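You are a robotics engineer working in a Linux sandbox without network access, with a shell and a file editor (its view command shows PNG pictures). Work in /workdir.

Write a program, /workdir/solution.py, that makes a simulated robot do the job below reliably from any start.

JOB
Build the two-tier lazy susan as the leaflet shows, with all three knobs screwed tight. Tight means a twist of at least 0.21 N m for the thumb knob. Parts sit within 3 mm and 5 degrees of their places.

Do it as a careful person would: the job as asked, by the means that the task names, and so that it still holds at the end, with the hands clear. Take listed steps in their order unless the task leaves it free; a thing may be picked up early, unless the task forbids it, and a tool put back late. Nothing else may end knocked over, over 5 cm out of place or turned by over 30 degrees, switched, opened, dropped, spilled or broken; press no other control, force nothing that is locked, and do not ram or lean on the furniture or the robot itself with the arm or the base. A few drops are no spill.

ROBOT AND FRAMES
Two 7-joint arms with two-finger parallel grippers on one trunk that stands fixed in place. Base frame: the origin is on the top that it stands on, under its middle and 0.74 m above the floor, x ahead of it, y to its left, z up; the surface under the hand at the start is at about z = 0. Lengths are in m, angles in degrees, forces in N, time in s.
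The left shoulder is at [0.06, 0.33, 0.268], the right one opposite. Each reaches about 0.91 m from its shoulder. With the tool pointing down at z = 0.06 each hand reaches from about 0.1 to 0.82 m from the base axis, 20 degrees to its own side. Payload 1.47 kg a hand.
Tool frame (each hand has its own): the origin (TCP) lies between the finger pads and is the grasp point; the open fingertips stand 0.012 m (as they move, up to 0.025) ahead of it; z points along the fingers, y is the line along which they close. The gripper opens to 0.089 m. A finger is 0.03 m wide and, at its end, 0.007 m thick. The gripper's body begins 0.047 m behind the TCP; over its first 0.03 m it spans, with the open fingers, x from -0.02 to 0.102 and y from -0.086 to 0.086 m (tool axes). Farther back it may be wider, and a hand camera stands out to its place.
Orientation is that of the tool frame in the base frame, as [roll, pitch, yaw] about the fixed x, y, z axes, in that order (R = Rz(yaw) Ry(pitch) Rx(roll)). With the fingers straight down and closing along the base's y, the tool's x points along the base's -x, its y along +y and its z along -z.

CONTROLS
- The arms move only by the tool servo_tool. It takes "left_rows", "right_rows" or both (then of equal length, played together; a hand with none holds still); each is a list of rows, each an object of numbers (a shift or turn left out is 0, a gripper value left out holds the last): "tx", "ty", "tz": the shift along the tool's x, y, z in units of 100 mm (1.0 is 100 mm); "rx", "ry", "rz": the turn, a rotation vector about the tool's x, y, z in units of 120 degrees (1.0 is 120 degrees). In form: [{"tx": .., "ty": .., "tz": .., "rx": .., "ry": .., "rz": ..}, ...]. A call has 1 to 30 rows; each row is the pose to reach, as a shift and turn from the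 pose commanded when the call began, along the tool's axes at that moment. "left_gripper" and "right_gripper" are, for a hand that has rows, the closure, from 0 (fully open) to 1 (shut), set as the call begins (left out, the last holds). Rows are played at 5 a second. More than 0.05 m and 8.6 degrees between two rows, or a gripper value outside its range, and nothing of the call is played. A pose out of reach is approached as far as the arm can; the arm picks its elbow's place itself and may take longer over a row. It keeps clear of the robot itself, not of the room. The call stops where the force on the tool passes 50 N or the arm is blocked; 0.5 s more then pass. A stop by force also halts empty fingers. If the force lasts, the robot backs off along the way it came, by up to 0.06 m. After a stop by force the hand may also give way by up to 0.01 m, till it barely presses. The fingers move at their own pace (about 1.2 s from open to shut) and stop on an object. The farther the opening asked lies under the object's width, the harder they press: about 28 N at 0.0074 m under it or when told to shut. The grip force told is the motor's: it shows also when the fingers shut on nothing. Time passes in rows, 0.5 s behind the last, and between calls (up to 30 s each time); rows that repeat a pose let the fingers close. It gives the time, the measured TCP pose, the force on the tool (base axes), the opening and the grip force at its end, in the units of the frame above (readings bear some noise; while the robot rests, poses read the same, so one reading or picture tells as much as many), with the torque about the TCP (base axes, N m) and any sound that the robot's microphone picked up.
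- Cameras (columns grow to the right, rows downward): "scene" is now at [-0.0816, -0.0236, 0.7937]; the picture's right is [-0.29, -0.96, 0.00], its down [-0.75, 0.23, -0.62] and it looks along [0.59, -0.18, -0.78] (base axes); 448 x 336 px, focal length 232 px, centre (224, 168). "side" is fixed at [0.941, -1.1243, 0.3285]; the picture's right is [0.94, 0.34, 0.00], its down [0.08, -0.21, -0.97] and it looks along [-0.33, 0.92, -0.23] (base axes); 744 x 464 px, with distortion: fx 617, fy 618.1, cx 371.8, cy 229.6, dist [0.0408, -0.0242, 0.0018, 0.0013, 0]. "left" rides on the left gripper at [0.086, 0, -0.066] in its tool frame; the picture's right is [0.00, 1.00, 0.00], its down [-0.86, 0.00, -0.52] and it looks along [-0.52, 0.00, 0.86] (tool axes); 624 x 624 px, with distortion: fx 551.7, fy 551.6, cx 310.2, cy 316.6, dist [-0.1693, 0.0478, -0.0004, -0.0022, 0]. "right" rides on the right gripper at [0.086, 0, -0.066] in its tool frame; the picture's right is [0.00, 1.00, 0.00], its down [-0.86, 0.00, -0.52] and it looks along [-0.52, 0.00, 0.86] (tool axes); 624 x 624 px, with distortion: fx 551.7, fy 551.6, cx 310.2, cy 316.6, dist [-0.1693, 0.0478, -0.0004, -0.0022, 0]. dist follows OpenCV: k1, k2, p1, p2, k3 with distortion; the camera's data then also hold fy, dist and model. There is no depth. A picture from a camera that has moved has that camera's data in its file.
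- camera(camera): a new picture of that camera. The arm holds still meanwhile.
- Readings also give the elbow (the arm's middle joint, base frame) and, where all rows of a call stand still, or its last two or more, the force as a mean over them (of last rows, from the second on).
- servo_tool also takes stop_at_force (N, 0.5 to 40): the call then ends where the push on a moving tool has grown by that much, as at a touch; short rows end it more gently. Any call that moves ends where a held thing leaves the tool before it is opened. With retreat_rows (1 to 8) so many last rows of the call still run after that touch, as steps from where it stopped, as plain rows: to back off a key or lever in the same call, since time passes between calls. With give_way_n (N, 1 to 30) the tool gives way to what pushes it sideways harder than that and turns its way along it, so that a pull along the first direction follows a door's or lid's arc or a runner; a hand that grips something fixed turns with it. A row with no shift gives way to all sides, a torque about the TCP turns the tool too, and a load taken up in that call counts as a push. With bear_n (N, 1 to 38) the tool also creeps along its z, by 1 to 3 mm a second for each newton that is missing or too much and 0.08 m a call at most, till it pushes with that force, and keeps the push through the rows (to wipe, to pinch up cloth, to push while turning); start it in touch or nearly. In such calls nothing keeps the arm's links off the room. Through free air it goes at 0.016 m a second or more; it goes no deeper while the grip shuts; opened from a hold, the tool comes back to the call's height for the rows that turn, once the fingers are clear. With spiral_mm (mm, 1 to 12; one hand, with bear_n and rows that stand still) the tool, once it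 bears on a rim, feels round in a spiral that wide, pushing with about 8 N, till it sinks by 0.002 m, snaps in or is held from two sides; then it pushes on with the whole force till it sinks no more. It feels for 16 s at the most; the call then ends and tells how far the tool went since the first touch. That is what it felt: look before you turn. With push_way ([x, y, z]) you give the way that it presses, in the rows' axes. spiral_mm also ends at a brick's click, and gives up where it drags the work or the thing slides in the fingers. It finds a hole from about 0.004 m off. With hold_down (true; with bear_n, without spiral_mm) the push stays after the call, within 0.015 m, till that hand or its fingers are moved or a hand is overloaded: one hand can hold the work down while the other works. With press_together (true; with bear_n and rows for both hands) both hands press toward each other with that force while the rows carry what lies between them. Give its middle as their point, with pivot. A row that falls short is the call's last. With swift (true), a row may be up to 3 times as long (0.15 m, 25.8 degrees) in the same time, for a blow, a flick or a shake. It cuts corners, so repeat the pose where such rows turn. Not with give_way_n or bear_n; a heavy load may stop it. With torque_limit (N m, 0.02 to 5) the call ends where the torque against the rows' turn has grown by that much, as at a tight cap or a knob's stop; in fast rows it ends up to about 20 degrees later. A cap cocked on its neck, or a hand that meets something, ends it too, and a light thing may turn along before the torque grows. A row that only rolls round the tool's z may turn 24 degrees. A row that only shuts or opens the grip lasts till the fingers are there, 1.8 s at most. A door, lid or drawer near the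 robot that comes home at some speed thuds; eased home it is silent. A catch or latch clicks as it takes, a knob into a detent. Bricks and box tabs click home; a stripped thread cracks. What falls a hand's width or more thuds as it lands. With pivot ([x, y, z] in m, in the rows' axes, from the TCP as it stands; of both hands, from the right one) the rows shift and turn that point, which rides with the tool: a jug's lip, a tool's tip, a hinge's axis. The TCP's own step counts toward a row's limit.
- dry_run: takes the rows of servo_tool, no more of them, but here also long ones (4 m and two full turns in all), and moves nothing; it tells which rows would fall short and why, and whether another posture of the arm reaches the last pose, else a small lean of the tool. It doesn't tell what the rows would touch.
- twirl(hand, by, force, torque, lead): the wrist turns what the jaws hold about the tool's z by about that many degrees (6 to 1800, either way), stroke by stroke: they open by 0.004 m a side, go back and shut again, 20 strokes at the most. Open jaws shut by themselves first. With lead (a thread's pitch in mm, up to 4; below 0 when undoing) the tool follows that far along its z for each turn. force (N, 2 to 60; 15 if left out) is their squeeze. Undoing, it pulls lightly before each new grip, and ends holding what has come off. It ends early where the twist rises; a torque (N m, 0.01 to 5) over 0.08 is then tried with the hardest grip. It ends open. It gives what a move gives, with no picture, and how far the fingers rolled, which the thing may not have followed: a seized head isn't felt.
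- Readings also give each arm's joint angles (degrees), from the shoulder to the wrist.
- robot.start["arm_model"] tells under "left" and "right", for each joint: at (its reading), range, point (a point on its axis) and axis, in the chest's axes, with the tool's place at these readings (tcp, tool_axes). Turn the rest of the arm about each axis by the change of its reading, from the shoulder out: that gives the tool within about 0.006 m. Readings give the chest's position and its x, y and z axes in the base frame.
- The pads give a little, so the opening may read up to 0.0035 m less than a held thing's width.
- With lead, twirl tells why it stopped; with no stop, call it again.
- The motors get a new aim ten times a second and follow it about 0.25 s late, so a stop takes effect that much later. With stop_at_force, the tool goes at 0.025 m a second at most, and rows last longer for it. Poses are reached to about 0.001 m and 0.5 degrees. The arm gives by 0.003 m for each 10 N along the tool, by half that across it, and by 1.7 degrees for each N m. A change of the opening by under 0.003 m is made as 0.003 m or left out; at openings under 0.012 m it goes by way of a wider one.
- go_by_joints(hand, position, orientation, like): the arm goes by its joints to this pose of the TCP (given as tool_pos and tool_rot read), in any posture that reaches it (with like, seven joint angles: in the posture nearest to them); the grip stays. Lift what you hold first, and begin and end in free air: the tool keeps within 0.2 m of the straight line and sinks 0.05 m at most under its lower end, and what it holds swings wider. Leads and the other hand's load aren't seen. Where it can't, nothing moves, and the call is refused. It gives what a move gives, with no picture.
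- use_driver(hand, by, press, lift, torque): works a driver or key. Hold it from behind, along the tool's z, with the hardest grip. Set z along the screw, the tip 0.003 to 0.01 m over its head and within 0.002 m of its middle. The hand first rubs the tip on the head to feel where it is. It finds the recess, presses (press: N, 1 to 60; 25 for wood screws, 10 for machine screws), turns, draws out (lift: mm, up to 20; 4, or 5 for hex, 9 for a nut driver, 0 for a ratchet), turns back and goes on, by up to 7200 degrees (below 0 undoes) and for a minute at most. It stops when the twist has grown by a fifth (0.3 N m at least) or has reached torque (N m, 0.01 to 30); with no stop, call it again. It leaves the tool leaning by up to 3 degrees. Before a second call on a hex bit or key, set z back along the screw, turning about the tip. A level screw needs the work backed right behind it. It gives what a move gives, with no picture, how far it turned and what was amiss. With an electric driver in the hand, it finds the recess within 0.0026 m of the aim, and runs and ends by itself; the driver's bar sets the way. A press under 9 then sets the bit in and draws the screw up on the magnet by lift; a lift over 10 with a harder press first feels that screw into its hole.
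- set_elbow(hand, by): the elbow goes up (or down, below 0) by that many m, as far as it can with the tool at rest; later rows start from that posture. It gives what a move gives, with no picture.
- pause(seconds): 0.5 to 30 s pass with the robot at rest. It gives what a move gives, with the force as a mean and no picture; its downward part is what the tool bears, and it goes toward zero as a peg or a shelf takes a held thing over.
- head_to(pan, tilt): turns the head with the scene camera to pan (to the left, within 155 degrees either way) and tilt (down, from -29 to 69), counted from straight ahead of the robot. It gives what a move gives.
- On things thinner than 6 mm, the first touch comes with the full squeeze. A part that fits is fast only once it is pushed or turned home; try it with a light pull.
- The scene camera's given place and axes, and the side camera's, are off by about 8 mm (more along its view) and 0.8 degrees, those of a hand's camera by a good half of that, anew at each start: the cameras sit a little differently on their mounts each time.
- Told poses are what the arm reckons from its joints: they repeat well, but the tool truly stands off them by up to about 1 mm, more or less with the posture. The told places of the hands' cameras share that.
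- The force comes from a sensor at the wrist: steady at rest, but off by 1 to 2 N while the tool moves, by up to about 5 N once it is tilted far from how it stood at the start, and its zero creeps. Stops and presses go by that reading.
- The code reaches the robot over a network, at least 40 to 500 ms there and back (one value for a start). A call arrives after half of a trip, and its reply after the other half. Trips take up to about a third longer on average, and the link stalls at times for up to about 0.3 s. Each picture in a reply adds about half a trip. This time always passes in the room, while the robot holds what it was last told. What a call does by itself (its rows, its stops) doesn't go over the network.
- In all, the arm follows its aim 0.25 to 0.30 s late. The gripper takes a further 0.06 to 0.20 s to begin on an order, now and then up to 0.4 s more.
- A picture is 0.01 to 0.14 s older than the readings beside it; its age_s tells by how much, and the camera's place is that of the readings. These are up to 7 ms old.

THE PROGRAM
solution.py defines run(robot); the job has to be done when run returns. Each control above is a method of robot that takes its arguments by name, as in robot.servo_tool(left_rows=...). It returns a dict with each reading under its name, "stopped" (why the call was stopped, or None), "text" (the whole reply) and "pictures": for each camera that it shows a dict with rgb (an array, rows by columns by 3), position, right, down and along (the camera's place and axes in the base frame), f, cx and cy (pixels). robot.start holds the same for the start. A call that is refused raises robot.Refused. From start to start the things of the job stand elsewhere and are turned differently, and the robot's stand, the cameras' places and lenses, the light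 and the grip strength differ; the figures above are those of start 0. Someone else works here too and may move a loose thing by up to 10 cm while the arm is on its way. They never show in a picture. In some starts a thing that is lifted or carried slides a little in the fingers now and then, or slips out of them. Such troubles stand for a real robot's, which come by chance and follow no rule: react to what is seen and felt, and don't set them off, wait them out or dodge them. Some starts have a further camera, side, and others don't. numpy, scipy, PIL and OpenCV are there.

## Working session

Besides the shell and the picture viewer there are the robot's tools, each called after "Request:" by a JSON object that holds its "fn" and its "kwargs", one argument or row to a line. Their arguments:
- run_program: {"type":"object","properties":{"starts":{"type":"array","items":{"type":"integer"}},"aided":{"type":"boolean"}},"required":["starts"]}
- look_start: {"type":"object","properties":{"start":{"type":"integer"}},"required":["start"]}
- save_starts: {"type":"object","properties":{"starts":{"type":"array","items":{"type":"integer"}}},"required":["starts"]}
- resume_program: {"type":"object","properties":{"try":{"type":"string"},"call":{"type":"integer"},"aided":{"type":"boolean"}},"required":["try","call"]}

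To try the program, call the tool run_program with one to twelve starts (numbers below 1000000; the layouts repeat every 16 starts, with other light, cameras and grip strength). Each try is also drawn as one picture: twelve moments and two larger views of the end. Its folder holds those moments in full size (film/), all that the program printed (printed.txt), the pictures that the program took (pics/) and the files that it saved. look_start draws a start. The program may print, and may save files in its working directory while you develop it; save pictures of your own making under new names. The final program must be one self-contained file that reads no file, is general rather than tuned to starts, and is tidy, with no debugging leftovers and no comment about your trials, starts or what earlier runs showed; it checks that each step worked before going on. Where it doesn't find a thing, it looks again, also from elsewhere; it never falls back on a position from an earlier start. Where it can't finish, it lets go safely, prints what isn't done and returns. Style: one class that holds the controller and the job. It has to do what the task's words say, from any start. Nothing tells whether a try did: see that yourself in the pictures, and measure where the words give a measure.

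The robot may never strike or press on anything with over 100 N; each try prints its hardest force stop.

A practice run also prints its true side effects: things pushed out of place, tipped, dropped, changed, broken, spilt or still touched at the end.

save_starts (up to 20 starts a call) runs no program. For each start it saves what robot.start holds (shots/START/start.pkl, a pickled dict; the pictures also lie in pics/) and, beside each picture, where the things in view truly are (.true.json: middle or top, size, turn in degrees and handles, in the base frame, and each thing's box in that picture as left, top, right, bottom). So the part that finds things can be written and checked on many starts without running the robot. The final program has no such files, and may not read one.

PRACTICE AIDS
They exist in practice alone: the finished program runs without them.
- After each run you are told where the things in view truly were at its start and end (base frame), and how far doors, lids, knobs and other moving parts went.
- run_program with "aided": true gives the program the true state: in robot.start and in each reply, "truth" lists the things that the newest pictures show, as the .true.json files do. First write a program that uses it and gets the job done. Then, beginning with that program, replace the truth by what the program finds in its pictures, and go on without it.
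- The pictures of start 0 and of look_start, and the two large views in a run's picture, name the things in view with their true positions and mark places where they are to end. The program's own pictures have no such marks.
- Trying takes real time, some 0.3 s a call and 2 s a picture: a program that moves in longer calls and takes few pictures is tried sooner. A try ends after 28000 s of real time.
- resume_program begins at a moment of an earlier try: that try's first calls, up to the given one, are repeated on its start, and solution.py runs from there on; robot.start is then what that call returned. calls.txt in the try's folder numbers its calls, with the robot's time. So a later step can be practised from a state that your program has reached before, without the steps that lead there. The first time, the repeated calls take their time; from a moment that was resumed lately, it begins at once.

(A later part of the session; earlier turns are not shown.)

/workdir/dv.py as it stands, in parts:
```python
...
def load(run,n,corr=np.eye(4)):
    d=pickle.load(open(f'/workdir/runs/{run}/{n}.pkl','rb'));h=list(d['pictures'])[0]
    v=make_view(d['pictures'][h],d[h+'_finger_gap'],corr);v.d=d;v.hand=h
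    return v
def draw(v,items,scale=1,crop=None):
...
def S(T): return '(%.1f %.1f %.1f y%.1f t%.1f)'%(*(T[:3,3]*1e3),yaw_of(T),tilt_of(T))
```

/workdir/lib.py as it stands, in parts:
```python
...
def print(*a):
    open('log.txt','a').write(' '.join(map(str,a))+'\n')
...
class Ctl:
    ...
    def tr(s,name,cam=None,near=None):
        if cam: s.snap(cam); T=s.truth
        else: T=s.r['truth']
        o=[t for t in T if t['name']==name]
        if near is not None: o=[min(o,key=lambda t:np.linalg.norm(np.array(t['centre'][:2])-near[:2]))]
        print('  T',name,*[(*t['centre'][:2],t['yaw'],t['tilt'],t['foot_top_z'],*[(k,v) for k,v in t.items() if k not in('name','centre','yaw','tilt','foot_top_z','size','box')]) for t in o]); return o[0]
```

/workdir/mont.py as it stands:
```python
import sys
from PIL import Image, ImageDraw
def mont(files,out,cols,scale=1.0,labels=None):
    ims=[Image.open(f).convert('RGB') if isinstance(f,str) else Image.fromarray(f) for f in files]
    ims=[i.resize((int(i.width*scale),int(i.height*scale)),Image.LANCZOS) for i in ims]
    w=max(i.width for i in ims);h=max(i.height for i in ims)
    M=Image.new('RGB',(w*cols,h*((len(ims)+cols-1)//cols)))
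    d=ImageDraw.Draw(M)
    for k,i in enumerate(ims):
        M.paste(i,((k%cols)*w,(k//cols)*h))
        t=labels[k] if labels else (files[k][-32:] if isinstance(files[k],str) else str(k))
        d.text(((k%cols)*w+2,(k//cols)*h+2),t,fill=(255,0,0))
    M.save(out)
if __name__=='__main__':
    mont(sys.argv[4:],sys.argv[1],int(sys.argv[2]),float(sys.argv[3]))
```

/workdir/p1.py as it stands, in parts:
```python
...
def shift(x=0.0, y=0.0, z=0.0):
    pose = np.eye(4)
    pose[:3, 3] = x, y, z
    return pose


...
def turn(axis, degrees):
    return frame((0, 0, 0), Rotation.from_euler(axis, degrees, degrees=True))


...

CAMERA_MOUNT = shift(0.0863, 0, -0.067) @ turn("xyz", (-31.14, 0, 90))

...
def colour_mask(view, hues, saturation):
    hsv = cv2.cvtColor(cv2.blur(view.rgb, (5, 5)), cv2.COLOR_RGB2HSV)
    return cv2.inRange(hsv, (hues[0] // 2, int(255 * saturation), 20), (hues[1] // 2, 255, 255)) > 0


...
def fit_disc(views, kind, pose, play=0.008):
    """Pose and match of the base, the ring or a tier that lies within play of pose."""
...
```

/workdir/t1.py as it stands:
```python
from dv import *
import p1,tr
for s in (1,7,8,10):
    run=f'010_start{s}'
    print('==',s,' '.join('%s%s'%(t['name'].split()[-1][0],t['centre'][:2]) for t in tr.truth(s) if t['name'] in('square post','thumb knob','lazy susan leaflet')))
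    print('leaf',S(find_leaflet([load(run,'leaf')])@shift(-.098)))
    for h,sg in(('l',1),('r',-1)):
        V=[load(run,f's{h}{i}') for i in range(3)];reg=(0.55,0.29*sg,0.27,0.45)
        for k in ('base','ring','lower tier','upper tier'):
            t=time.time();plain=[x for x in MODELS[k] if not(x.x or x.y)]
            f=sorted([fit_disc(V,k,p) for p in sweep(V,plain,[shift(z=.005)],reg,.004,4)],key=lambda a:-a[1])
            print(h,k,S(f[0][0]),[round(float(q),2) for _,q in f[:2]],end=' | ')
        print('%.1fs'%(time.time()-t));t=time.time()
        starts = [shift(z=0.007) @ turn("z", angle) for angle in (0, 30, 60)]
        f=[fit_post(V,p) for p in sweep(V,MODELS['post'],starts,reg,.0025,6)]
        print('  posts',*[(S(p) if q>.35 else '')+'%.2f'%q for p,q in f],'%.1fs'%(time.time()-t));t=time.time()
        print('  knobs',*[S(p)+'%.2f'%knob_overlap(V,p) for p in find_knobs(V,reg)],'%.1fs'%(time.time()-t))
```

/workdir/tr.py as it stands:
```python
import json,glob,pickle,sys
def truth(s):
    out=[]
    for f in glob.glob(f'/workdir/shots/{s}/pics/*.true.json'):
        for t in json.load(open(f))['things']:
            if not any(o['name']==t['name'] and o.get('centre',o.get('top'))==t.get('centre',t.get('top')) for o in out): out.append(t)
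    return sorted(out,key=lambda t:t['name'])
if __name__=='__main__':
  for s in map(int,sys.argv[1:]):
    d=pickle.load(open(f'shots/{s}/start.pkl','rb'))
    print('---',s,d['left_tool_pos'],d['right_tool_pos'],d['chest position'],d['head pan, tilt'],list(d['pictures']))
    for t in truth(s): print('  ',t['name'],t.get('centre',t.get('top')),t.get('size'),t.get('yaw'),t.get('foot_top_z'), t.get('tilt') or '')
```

View /workdir/v/a.png

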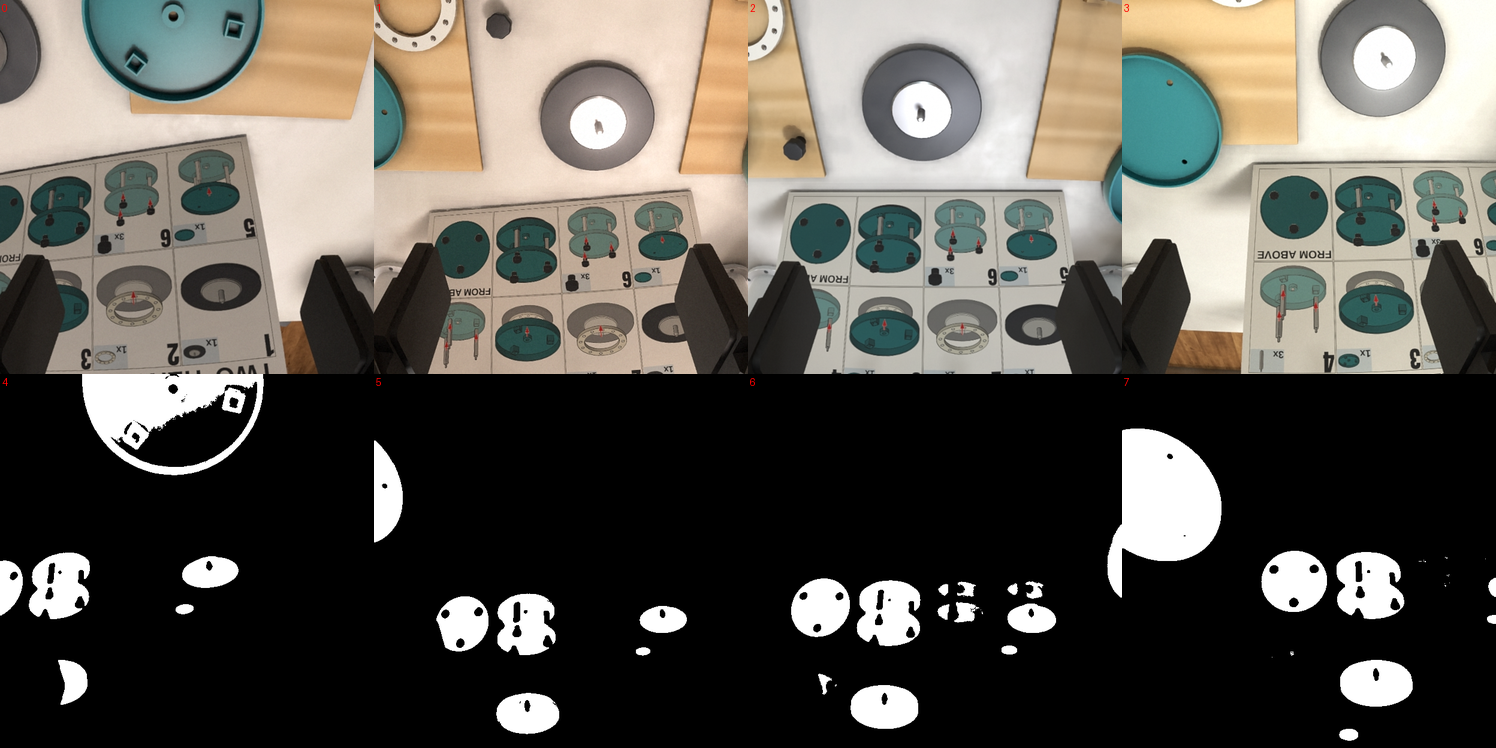

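View /workdir/start0/pics/000_scene.png

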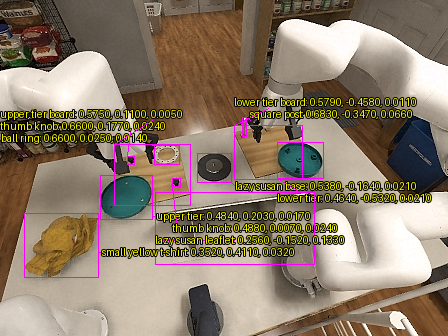

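```bash
cd /workdir && python3 -c "
import tr
for s in range(16):
    T=tr.truth(s)
    g=lambda n:[t for t in T if t['name']==n]
    f=lambda t:'(%.2f %.2f)'%tuple(t.get('centre',t.get('top'))[:2])
    print(s,'base',*map(f,g('lazy susan base')),'leaf',*[f(t)+str(t['yaw']) for t in g('lazy susan leaflet')],'ring',*map(f,g('ball ring')),'lo',*map(f,g('lower tier')),'up',*map(f,g('upper tier')),'posts',*map(f,g('square post')),'kn',*map(f,g('thumb knob')),'sh',*map(f,g('small yellow t-shirt')))
print(set(t['name'] for s in range(20) for t in tr.truth(s)))
"
sed -i 's/shift(0.0863, 0, -0.067)/shift(0.0864, 0, -0.0671)/' p1.py
sed -i "s/print('leaf'.*/L=find_leaflet([load(run,'leaf')]);print('leaf',L is not None and S(L@shift(-.098)))/" t1.py; time python3 t1.py
```

```text
0 base (0.54 -0.16) leaf (0.26 -0.15)83.0 ring (0.66 0.03) lo (0.46 -0.53) up (0.48 0.20) posts (0.68 -0.35) (0.69 -0.41) (0.69 -0.48) kn (0.66 0.18) (0.72 0.22) (0.49 0.01) sh (0.35 0.41)
1 base (0.52 0.25) leaf (0.26 0.11)100.0 ring (0.66 0.42) lo (0.55 0.01) up (0.47 0.55) posts (0.68 0.03) (0.68 -0.03) (0.68 -0.10) kn (0.70 0.53) (0.61 0.65) (0.69 0.33) sh
2 base (0.53 -0.07) leaf (0.29 -0.19)82.0 ring (0.67 0.14) lo (0.55 -0.41) up (0.53 0.26) posts (0.71 -0.24) (0.72 -0.30) (0.72 -0.37) kn (0.69 0.26) (0.69 0.36) (0.56 0.08) sh (0.35 0.51)
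3 base (0.48 -0.06) leaf (0.22 -0.07)93.0 ring (0.61 0.17) lo (0.50 -0.39) up (0.48 0.30) posts (0.66 -0.22) (0.66 -0.28) (0.66 -0.35) kn (0.64 0.29) (0.66 0.39) (0.63 0.01) sh
4 base (0.55 -0.05) leaf (0.23 -0.05)94.0 ring (0.62 0.19) lo (0.52 -0.39) up (0.49 0.31) posts (0.62 -0.22) (0.64 -0.28) (0.64 -0.35) kn (0.65 0.31) (0.64 0.38) (0.62 0.08) sh
5 base (0.62 -0.04) leaf (0.26 -0.12)90.0 ring (0.65 0.14) lo (0.55 -0.40) up (0.51 0.26) posts (0.69 -0.22) (0.70 -0.28) (0.70 -0.34) kn (0.69 0.28) (0.69 0.34) (0.48 0.10) sh
6 base (0.57 0.08) leaf ring (0.62 0.28) lo (0.52 -0.23) up (0.49 0.41) posts (0.67 -0.11) (0.67 -0.17) (0.67 -0.24) kn (0.65 0.41) (0.68 0.47) (0.42 0.25) sh (0.30 0.66)
7 base (0.41 -0.04) leaf (0.18 -0.00)96.0 ring (0.57 0.17) lo (0.38 -0.36) up (0.44 0.30) posts (0.58 -0.20) (0.59 -0.27) (0.59 -0.33) kn (0.60 0.29) (0.67 0.36) (0.54 0.07) sh
8 base (0.43 0.02) leaf (0.20 0.02)90.0 ring (0.56 0.23) lo (0.34 -0.34) up (0.43 0.35) posts (0.58 -0.17) (0.58 -0.24) (0.58 -0.30) kn (0.60 0.32) (0.61 0.45) (0.39 0.19) sh
9 base (0.54 -0.04) leaf (0.21 -0.05)92.0 ring (0.63 0.19) lo (0.50 -0.37) up (0.48 0.29) posts (0.62 -0.21) (0.64 -0.28) (0.65 -0.34) kn (0.63 0.32) (0.68 0.38) (0.52 0.14) sh
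10 base (0.50 -0.09) leaf (0.25 -0.13)91.0 ring (0.61 0.07) lo (0.42 -0.48) up (0.41 0.21) posts (0.65 -0.32) (0.65 -0.39) (0.65 -0.45) kn (0.64 0.20) (0.64 0.26) (0.61 -0.08) sh
11 base (0.56 -0.09) leaf (0.26 -0.20)101.0 ring (0.65 0.07) lo (0.59 -0.44) up (0.47 0.24) posts (0.71 -0.29) (0.72 -0.35) (0.72 -0.42) kn (0.69 0.19) (0.63 0.28) (0.54 0.05) sh (0.35 0.46)
12 base (0.47 0.03) leaf (0.19 0.05)97.0 ring (0.61 0.22) lo (0.44 -0.31) up (0.42 0.40) posts (0.59 -0.14) (0.59 -0.21) (0.59 -0.28) kn (0.59 0.34) (0.56 0.41) (0.42 0.18) sh
13 base (0.49 -0.02) leaf (0.22 -0.00)87.0 ring (0.61 0.17) lo (0.42 -0.39) up (0.48 0.30) posts (0.63 -0.21) (0.64 -0.28) (0.64 -0.34) kn (0.66 0.29) (0.72 0.39) (0.49 0.15) sh
14 base (0.55 -0.06) leaf (0.26 -0.07)91.0 ring (0.66 0.17) lo (0.52 -0.39) up (0.53 0.30) posts (0.68 -0.21) (0.69 -0.28) (0.69 -0.34) kn (0.69 0.29) (0.72 0.36) (0.55 0.15) sh (0.35 0.56)
15 base (0.56 -0.03) leaf (0.20 -0.04)90.0 ring (0.61 0.17) lo (0.48 -0.39) up (0.48 0.30) posts (0.64 -0.21) (0.65 -0.28) (0.65 -0.34) kn (0.64 0.29) (0.65 0.38) (0.47 0.12) sh
{'ball ring', 'thumb knob', 'lower tier board', 'lazy susan base', 'upper tier', 'small yellow t-shirt', 'upper tier board', 'lower tier', 'square post', 'lazy susan leaflet'}
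== 1 l[0.264, 0.109] p[0.677, 0.031] p[0.681, -0.034] p[0.68, -0.099] k[0.703, 0.527] k[0.612, 0.65] k[0.689, 0.328]
leaf False
l base (522.1 248.7 -3.1 y-0.0 t2.2) [0.64, 0.38] | l ring (660.6 426.3 6.1 y0.0 t0.5) [0.76, 0.38] | l lower tier (546.5 14.9 6.8 y19.5 t1.0) [0.75, 0.25] | l upper tier (473.6 553.9 5.9 y-1.5 t0.3) [0.7, 0.48] | 1.1s
  posts (613.9 422.6 1.5 y44.0 t0.2)0.43 (675.8 33.8 12.9 y-1.5 t0.1)0.68 (566.9 578.0 1.0 y102.9 t0.2)0.52 (629.8 45.5 5.0 y46.9 t0.3)0.54 (681.9 -100.2 0.7 y-0.8 t0.1)0.67 (632.5 65.7 12.8 y88.1 t0.1)0.45 2.6s
  knobs (708.2 343.0 7.5 y-136.5 t69.5)0.77 (689.8 329.6 -2.9 y0.0 t0.0)0.76 0.3s
r base (282.6 75.9 -4.0 y-0.0 t0.2) [0.41, 0.37] | r ring (312.5 86.6 8.4 y0.0 t0.3) [0.5, 0.45] | r lower tier (543.0 14.8 4.6 y19.7 t0.2) [0.72, 0.25] | r upper tier (543.0 14.8 12.6 y21.6 t0.3) [0.46, 0.38] | 1.1s
  posts (677.3 -96.0 10.7 y-1.0 t0.0)0.73 (349.6 -473.9 10.9 y-4.6 t0.2)0.75 (330.1 -472.1 0.8 y-4.1 t0.1)0.77 (414.6 -474.9 2.9 y0.7 t0.1)0.58 (678.5 -31.5 6.8 y-0.2 t0.1)0.73 (626.5 -35.9 0.9 y60.1 t0.1)0.54 2.7s
  knobs 0.1s
== 7 l[0.182, -0.003] p[0.584, -0.203] p[0.59, -0.268] p[0.591, -0.333] k[0.599, 0.292] k[0.667, 0.363] k[0.537, 0.071]
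leaf (192.0 0.0 0.0 y0.0 t0.0)
l base (417.3 -47.7 -7.9 y0.0 t2.6) [0.71, 0.44] | l ring (569.2 169.3 -1.7 y-0.0 t0.6) [0.8, 0.48] | l lower tier (261.9 563.5 -4.4 y67.8 t0.4) [0.3, 0.17] | l upper tier (443.7 300.3 -0.5 y23.7 t0.6) [0.81, 0.28] | 1.2s
  posts (301.4 475.0 0.9 y1.3 t0.1)0.54 (333.2 587.2 1.6 y73.0 t0.2)0.57 (352.3 502.9 2.5 y0.1 t0.2)0.49 (487.4 -66.8 4.5 y74.2 t0.2)0.45 (541.1 320.5 5.0 y31.0 t0.5)0.41 (623.0 171.9 1.6 y47.7 t0.1)0.37 2.8s
  knobs (670.2 359.6 24.2 y180.0 t180.0)0.90 (539.6 67.6 -9.5 y0.0 t0.0)0.88 (601.4 288.7 0.0 y0.0 t0.0)0.87 0.6s
r base (418.4 -42.9 -1.6 y-0.0 t2.6) [0.73, 0.41] | r ring (228.9 -27.7 -3.8 y0.0 t0.2) [0.46, 0.42] | r lower tier (388.2 -354.4 13.4 y-3.0 t0.1) [0.73, 0.32] | r upper tier (388.4 -354.3 21.2 y-2.3 t0.5) [0.54, 0.29] | 1.2s
  posts (597.2 -331.8 11.7 y3.1 t0.1)0.75 (589.5 -202.1 13.2 y3.7 t0.2)0.77 (595.5 -267.1 13.6 y5.5 t0.1)0.77 (408.3 -459.7 11.5 y15.3 t0.1)0.45 (625.3 123.1 1.1 y78.5 t0.1)0.38 (289.8 -198.0 3.2 y15.5 t0.0)0.52 2.8s
  knobs 0.1s
== 8 l[0.205, 0.02] p[0.576, -0.171] p[0.579, -0.236] p[0.577, -0.301] k[0.605, 0.317] k[0.613, 0.449] k[0.391, 0.188]
leaf (202.2 13.2 0.0 y4.0 t0.0)
l base (432.6 14.5 -4.9 y-0.0 t1.7) [0.77, 0.37] | l ring (560.1 219.8 5.8 y0.0 t0.6) [0.73, 0.45] | l lower tier (268.9 589.4 -0.5 y70.6 t0.9) [0.29, 0.21] | l upper tier (432.5 347.4 7.3 y25.2 t1.0) [0.81, 0.29] | 1.1s
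  posts (326.4 514.4 8.5 y-1.3 t0.1)0.46 (299.4 644.4 1.1 y-1.5 t0.1)0.59 (321.3 631.6 1.0 y103.3 t0.0)0.50 (608.5 237.5 13.5 y40.0 t0.1)0.40 (343.1 613.9 6.8 y141.4 t0.1)0.42 0.29 2.6s
  knobs (613.0 444.2 7.3 y0.0 t0.0)0.92 (390.9 182.5 5.7 y0.0 t0.0)0.89 (605.1 312.2 8.5 y0.0 t0.0)0.87 (370.6 180.9 22.8 y-1.5 t83.3)0.75 0.6s
r base (432.0 20.4 9.1 y0.0 t1.4) [0.71, 0.42] | r ring (239.2 -20.9 -3.4 y-0.0 t0.4) [0.4, 0.38] | r lower tier (336.9 -341.4 20.9 y44.6 t0.2) [0.63, 0.18] | r upper tier (341.8 -342.5 10.3 y42.7 t1.7) [0.3, 0.2] | 1.1s
  posts (575.4 -170.3 14.3 y-2.0 t0.1)0.62 (575.6 -302.0 13.1 y2.0 t0.3)0.68 (578.0 -236.9 13.5 y-0.6 t0.3)0.64 (613.2 -384.6 11.0 y-1.7 t1.2)0.41 (324.4 -252.5 9.4 y77.8 t0.1)0.41 0.33 2.7s
  knobs 0.2s
== 10 l[0.254, -0.132] p[0.649, -0.323] p[0.65, -0.388] p[0.646, -0.453] k[0.64, 0.195] k[0.635, 0.26] k[0.613, -0.077]
leaf (252.2 -123.2 0.0 y-4.0 t0.0)
l base (497.9 -90.1 -7.1 y-0.0 t1.3) [0.74, 0.38] | l ring (611.7 73.6 2.1 y-0.0 t0.2) [0.8, 0.45] | l lower tier (310.2 470.0 -1.6 y19.8 t1.5) [0.34, 0.29] | l upper tier (417.0 206.4 4.7 y87.6 t0.6) [0.77, 0.36] | 1.0s
  posts (337.8 75.5 6.9 y10.4 t0.4)0.69 (327.7 -27.6 3.0 y27.3 t0.0)0.45 (332.6 632.3 6.8 y149.5 t0.2)0.69 (431.6 297.4 1.2 y61.3 t0.3)0.43 (329.4 477.1 3.0 y3.0 t0.1)0.66 (377.2 490.2 10.9 y103.5 t0.3)0.49 2.5s
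  knobs (637.4 258.6 1.6 y0.0 t0.0)0.90 (642.0 193.4 2.8 y0.0 t0.0)0.89 0.5s
r base (494.4 -86.5 -6.4 y0.0 t2.4) [0.76, 0.41] | r ring (606.7 77.7 0.8 y-0.0 t0.8) [0.79, 0.4] | r lower tier (416.8 -474.8 3.1 y45.8 t0.4) [0.74, 0.26] | r upper tier (417.2 -474.8 11.4 y44.9 t0.5) [0.49, 0.38] | 1.2s
  posts (645.9 -319.7 3.7 y84.4 t0.2)0.69 (643.4 -449.8 2.9 y84.9 t0.2)0.74 (647.1 -384.5 4.2 y-4.3 t0.2)0.65 (488.6 -549.9 1.1 y105.3 t0.2)0.40 (641.1 38.3 3.3 y60.2 t0.1)0.49 (450.5 -553.4 1.3 y28.8 t0.3)0.48 2.9s
  knobs (610.4 -74.8 -6.9 y0.0 t0.0)0.91 0.3s
real	0m56.614s
user	0m55.667s
sys	0m0.656s
```

```bash
cd /workdir && python3 -c "
from dv import *
P=lambda x,y,z,a:('post',shift(x/1e3,y/1e3,z/1e3)@turn('z',a))
ims=[]
v=load('010_start1','sr2');ims.append(draw(v,[P(349.6,-473.9,10.9,-4.6),P(414.6,-474.9,2.9,0)]))
v=load('010_start1','sr0');ims.append(draw(v,[P(677.3,-96.0,10.7,-1),P(626.5,-35.9,.9,60)]))
v=load('010_start1','sl1');ims.append(draw(v,[P(613.9,422.6,1.5,44)]))
v=load('010_start10','sl2');ims.append(draw(v,[P(337.8,75.5,6.9,10.4)]))
v=load('010_start10','sl0');ims.append(draw(v,[P(332.6,632.3,6.8,149.5),P(329.4,477.1,3,3)]))
v=load('010_start8','sl1');ims.append(draw(v,[]))
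mont(ims,'v/a.png',3,0.85)
"
```

```text
(no output)
```

View /workdir/v/a.png

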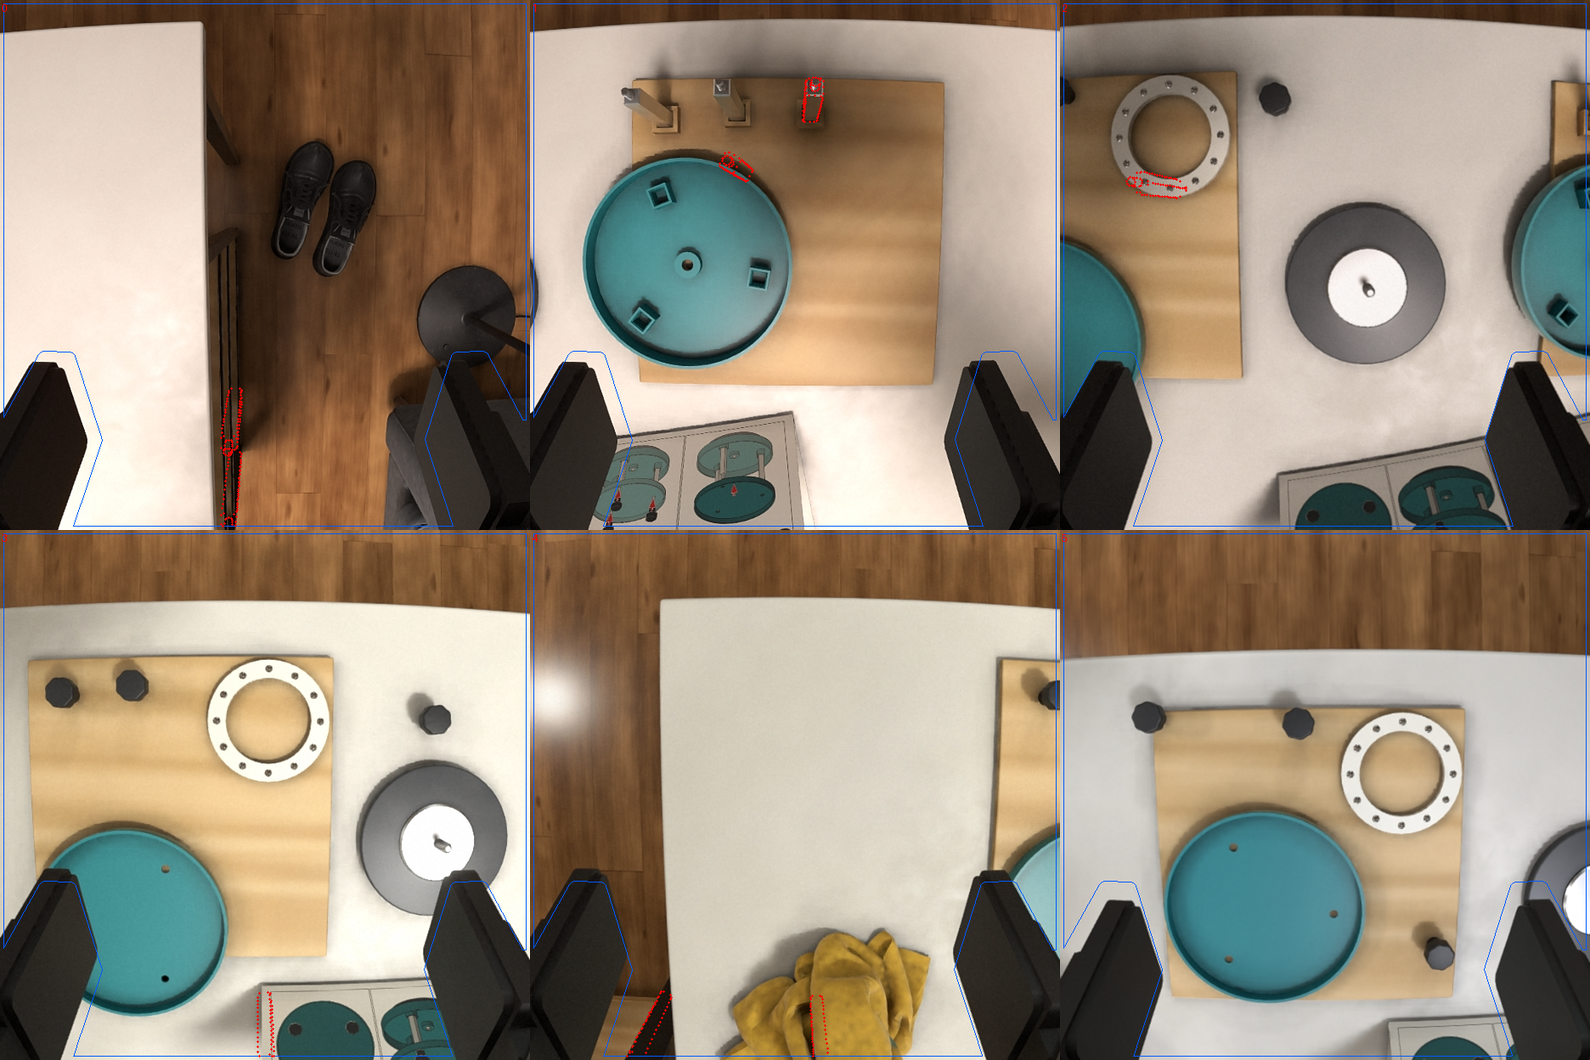

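```bash
cd /workdir
python3 -c "
from dv import *
import numpy,scipy;print(numpy.__version__,scipy.__version__,cv2.__version__)
dl,dr=pickle.load(open('cal0.pkl','rb'));print(dl,dr)
ims=[]
for i in (0,2,4):
    v=load('005_start0',f'base{i}');print(v.hand)
    p,q=fit_disc([v],'base',shift(.538,-.164,0),.015);print(S(p),q)
    ims.append(draw(v,[('base',p)],2,700))
for s in (1,7,8,10):
    v=load(f'010_start{s}','sl0'); m=colour_mask(v,(36,70),.62); im=v.rgb.copy(); im[m]=(255,0,255); ims.append(im)
mont(ims,'v/a.png',4,0.6)
"; ls runs/010_start1 runs/010_start1/pics | head -40
```

```text
2.3.5 1.16.1 4.12.0
[[ 1.    0.    0.01  0.  ]
 [-0.    1.    0.    0.  ]
 [-0.01 -0.    1.   -0.01]
 [ 0.    0.    0.    1.  ]] [[ 1.   -0.01 -0.01  0.  ]
 [ 0.01  1.    0.   -0.  ]
 [ 0.01 -0.    1.   -0.  ]
 [ 0.    0.    0.    1.  ]]
right
(541.9 -164.1 -2.5 y0.0 t0.2) 0.7949418858921544
right
(535.4 -165.9 -2.2 y0.0 t0.3) 0.8077084762775417
right
(539.8 -166.5 -3.4 y-0.0 t0.4) 0.8834698493970667
runs/010_start1:
calls.txt
film
film.png
leaf.pkl
log.txt
pics
printed.txt
sl0.pkl
sl1.pkl
sl2.pkl
solution.py
sr0.pkl
sr1.pkl
sr2.pkl

runs/010_start1/pics:
000_left.json
000_left.png
000_right.json
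000_right.png
000_scene.json
000_scene.png
000_side.json
000_side.png
012_left.json
012_left.png
013_right.json
013_right.png
017_left.json
017_left.png
018_right.json
018_right.png
022_left.json
022_left.png
023_right.json
023_right.png
026_left.json
026_left.png
```

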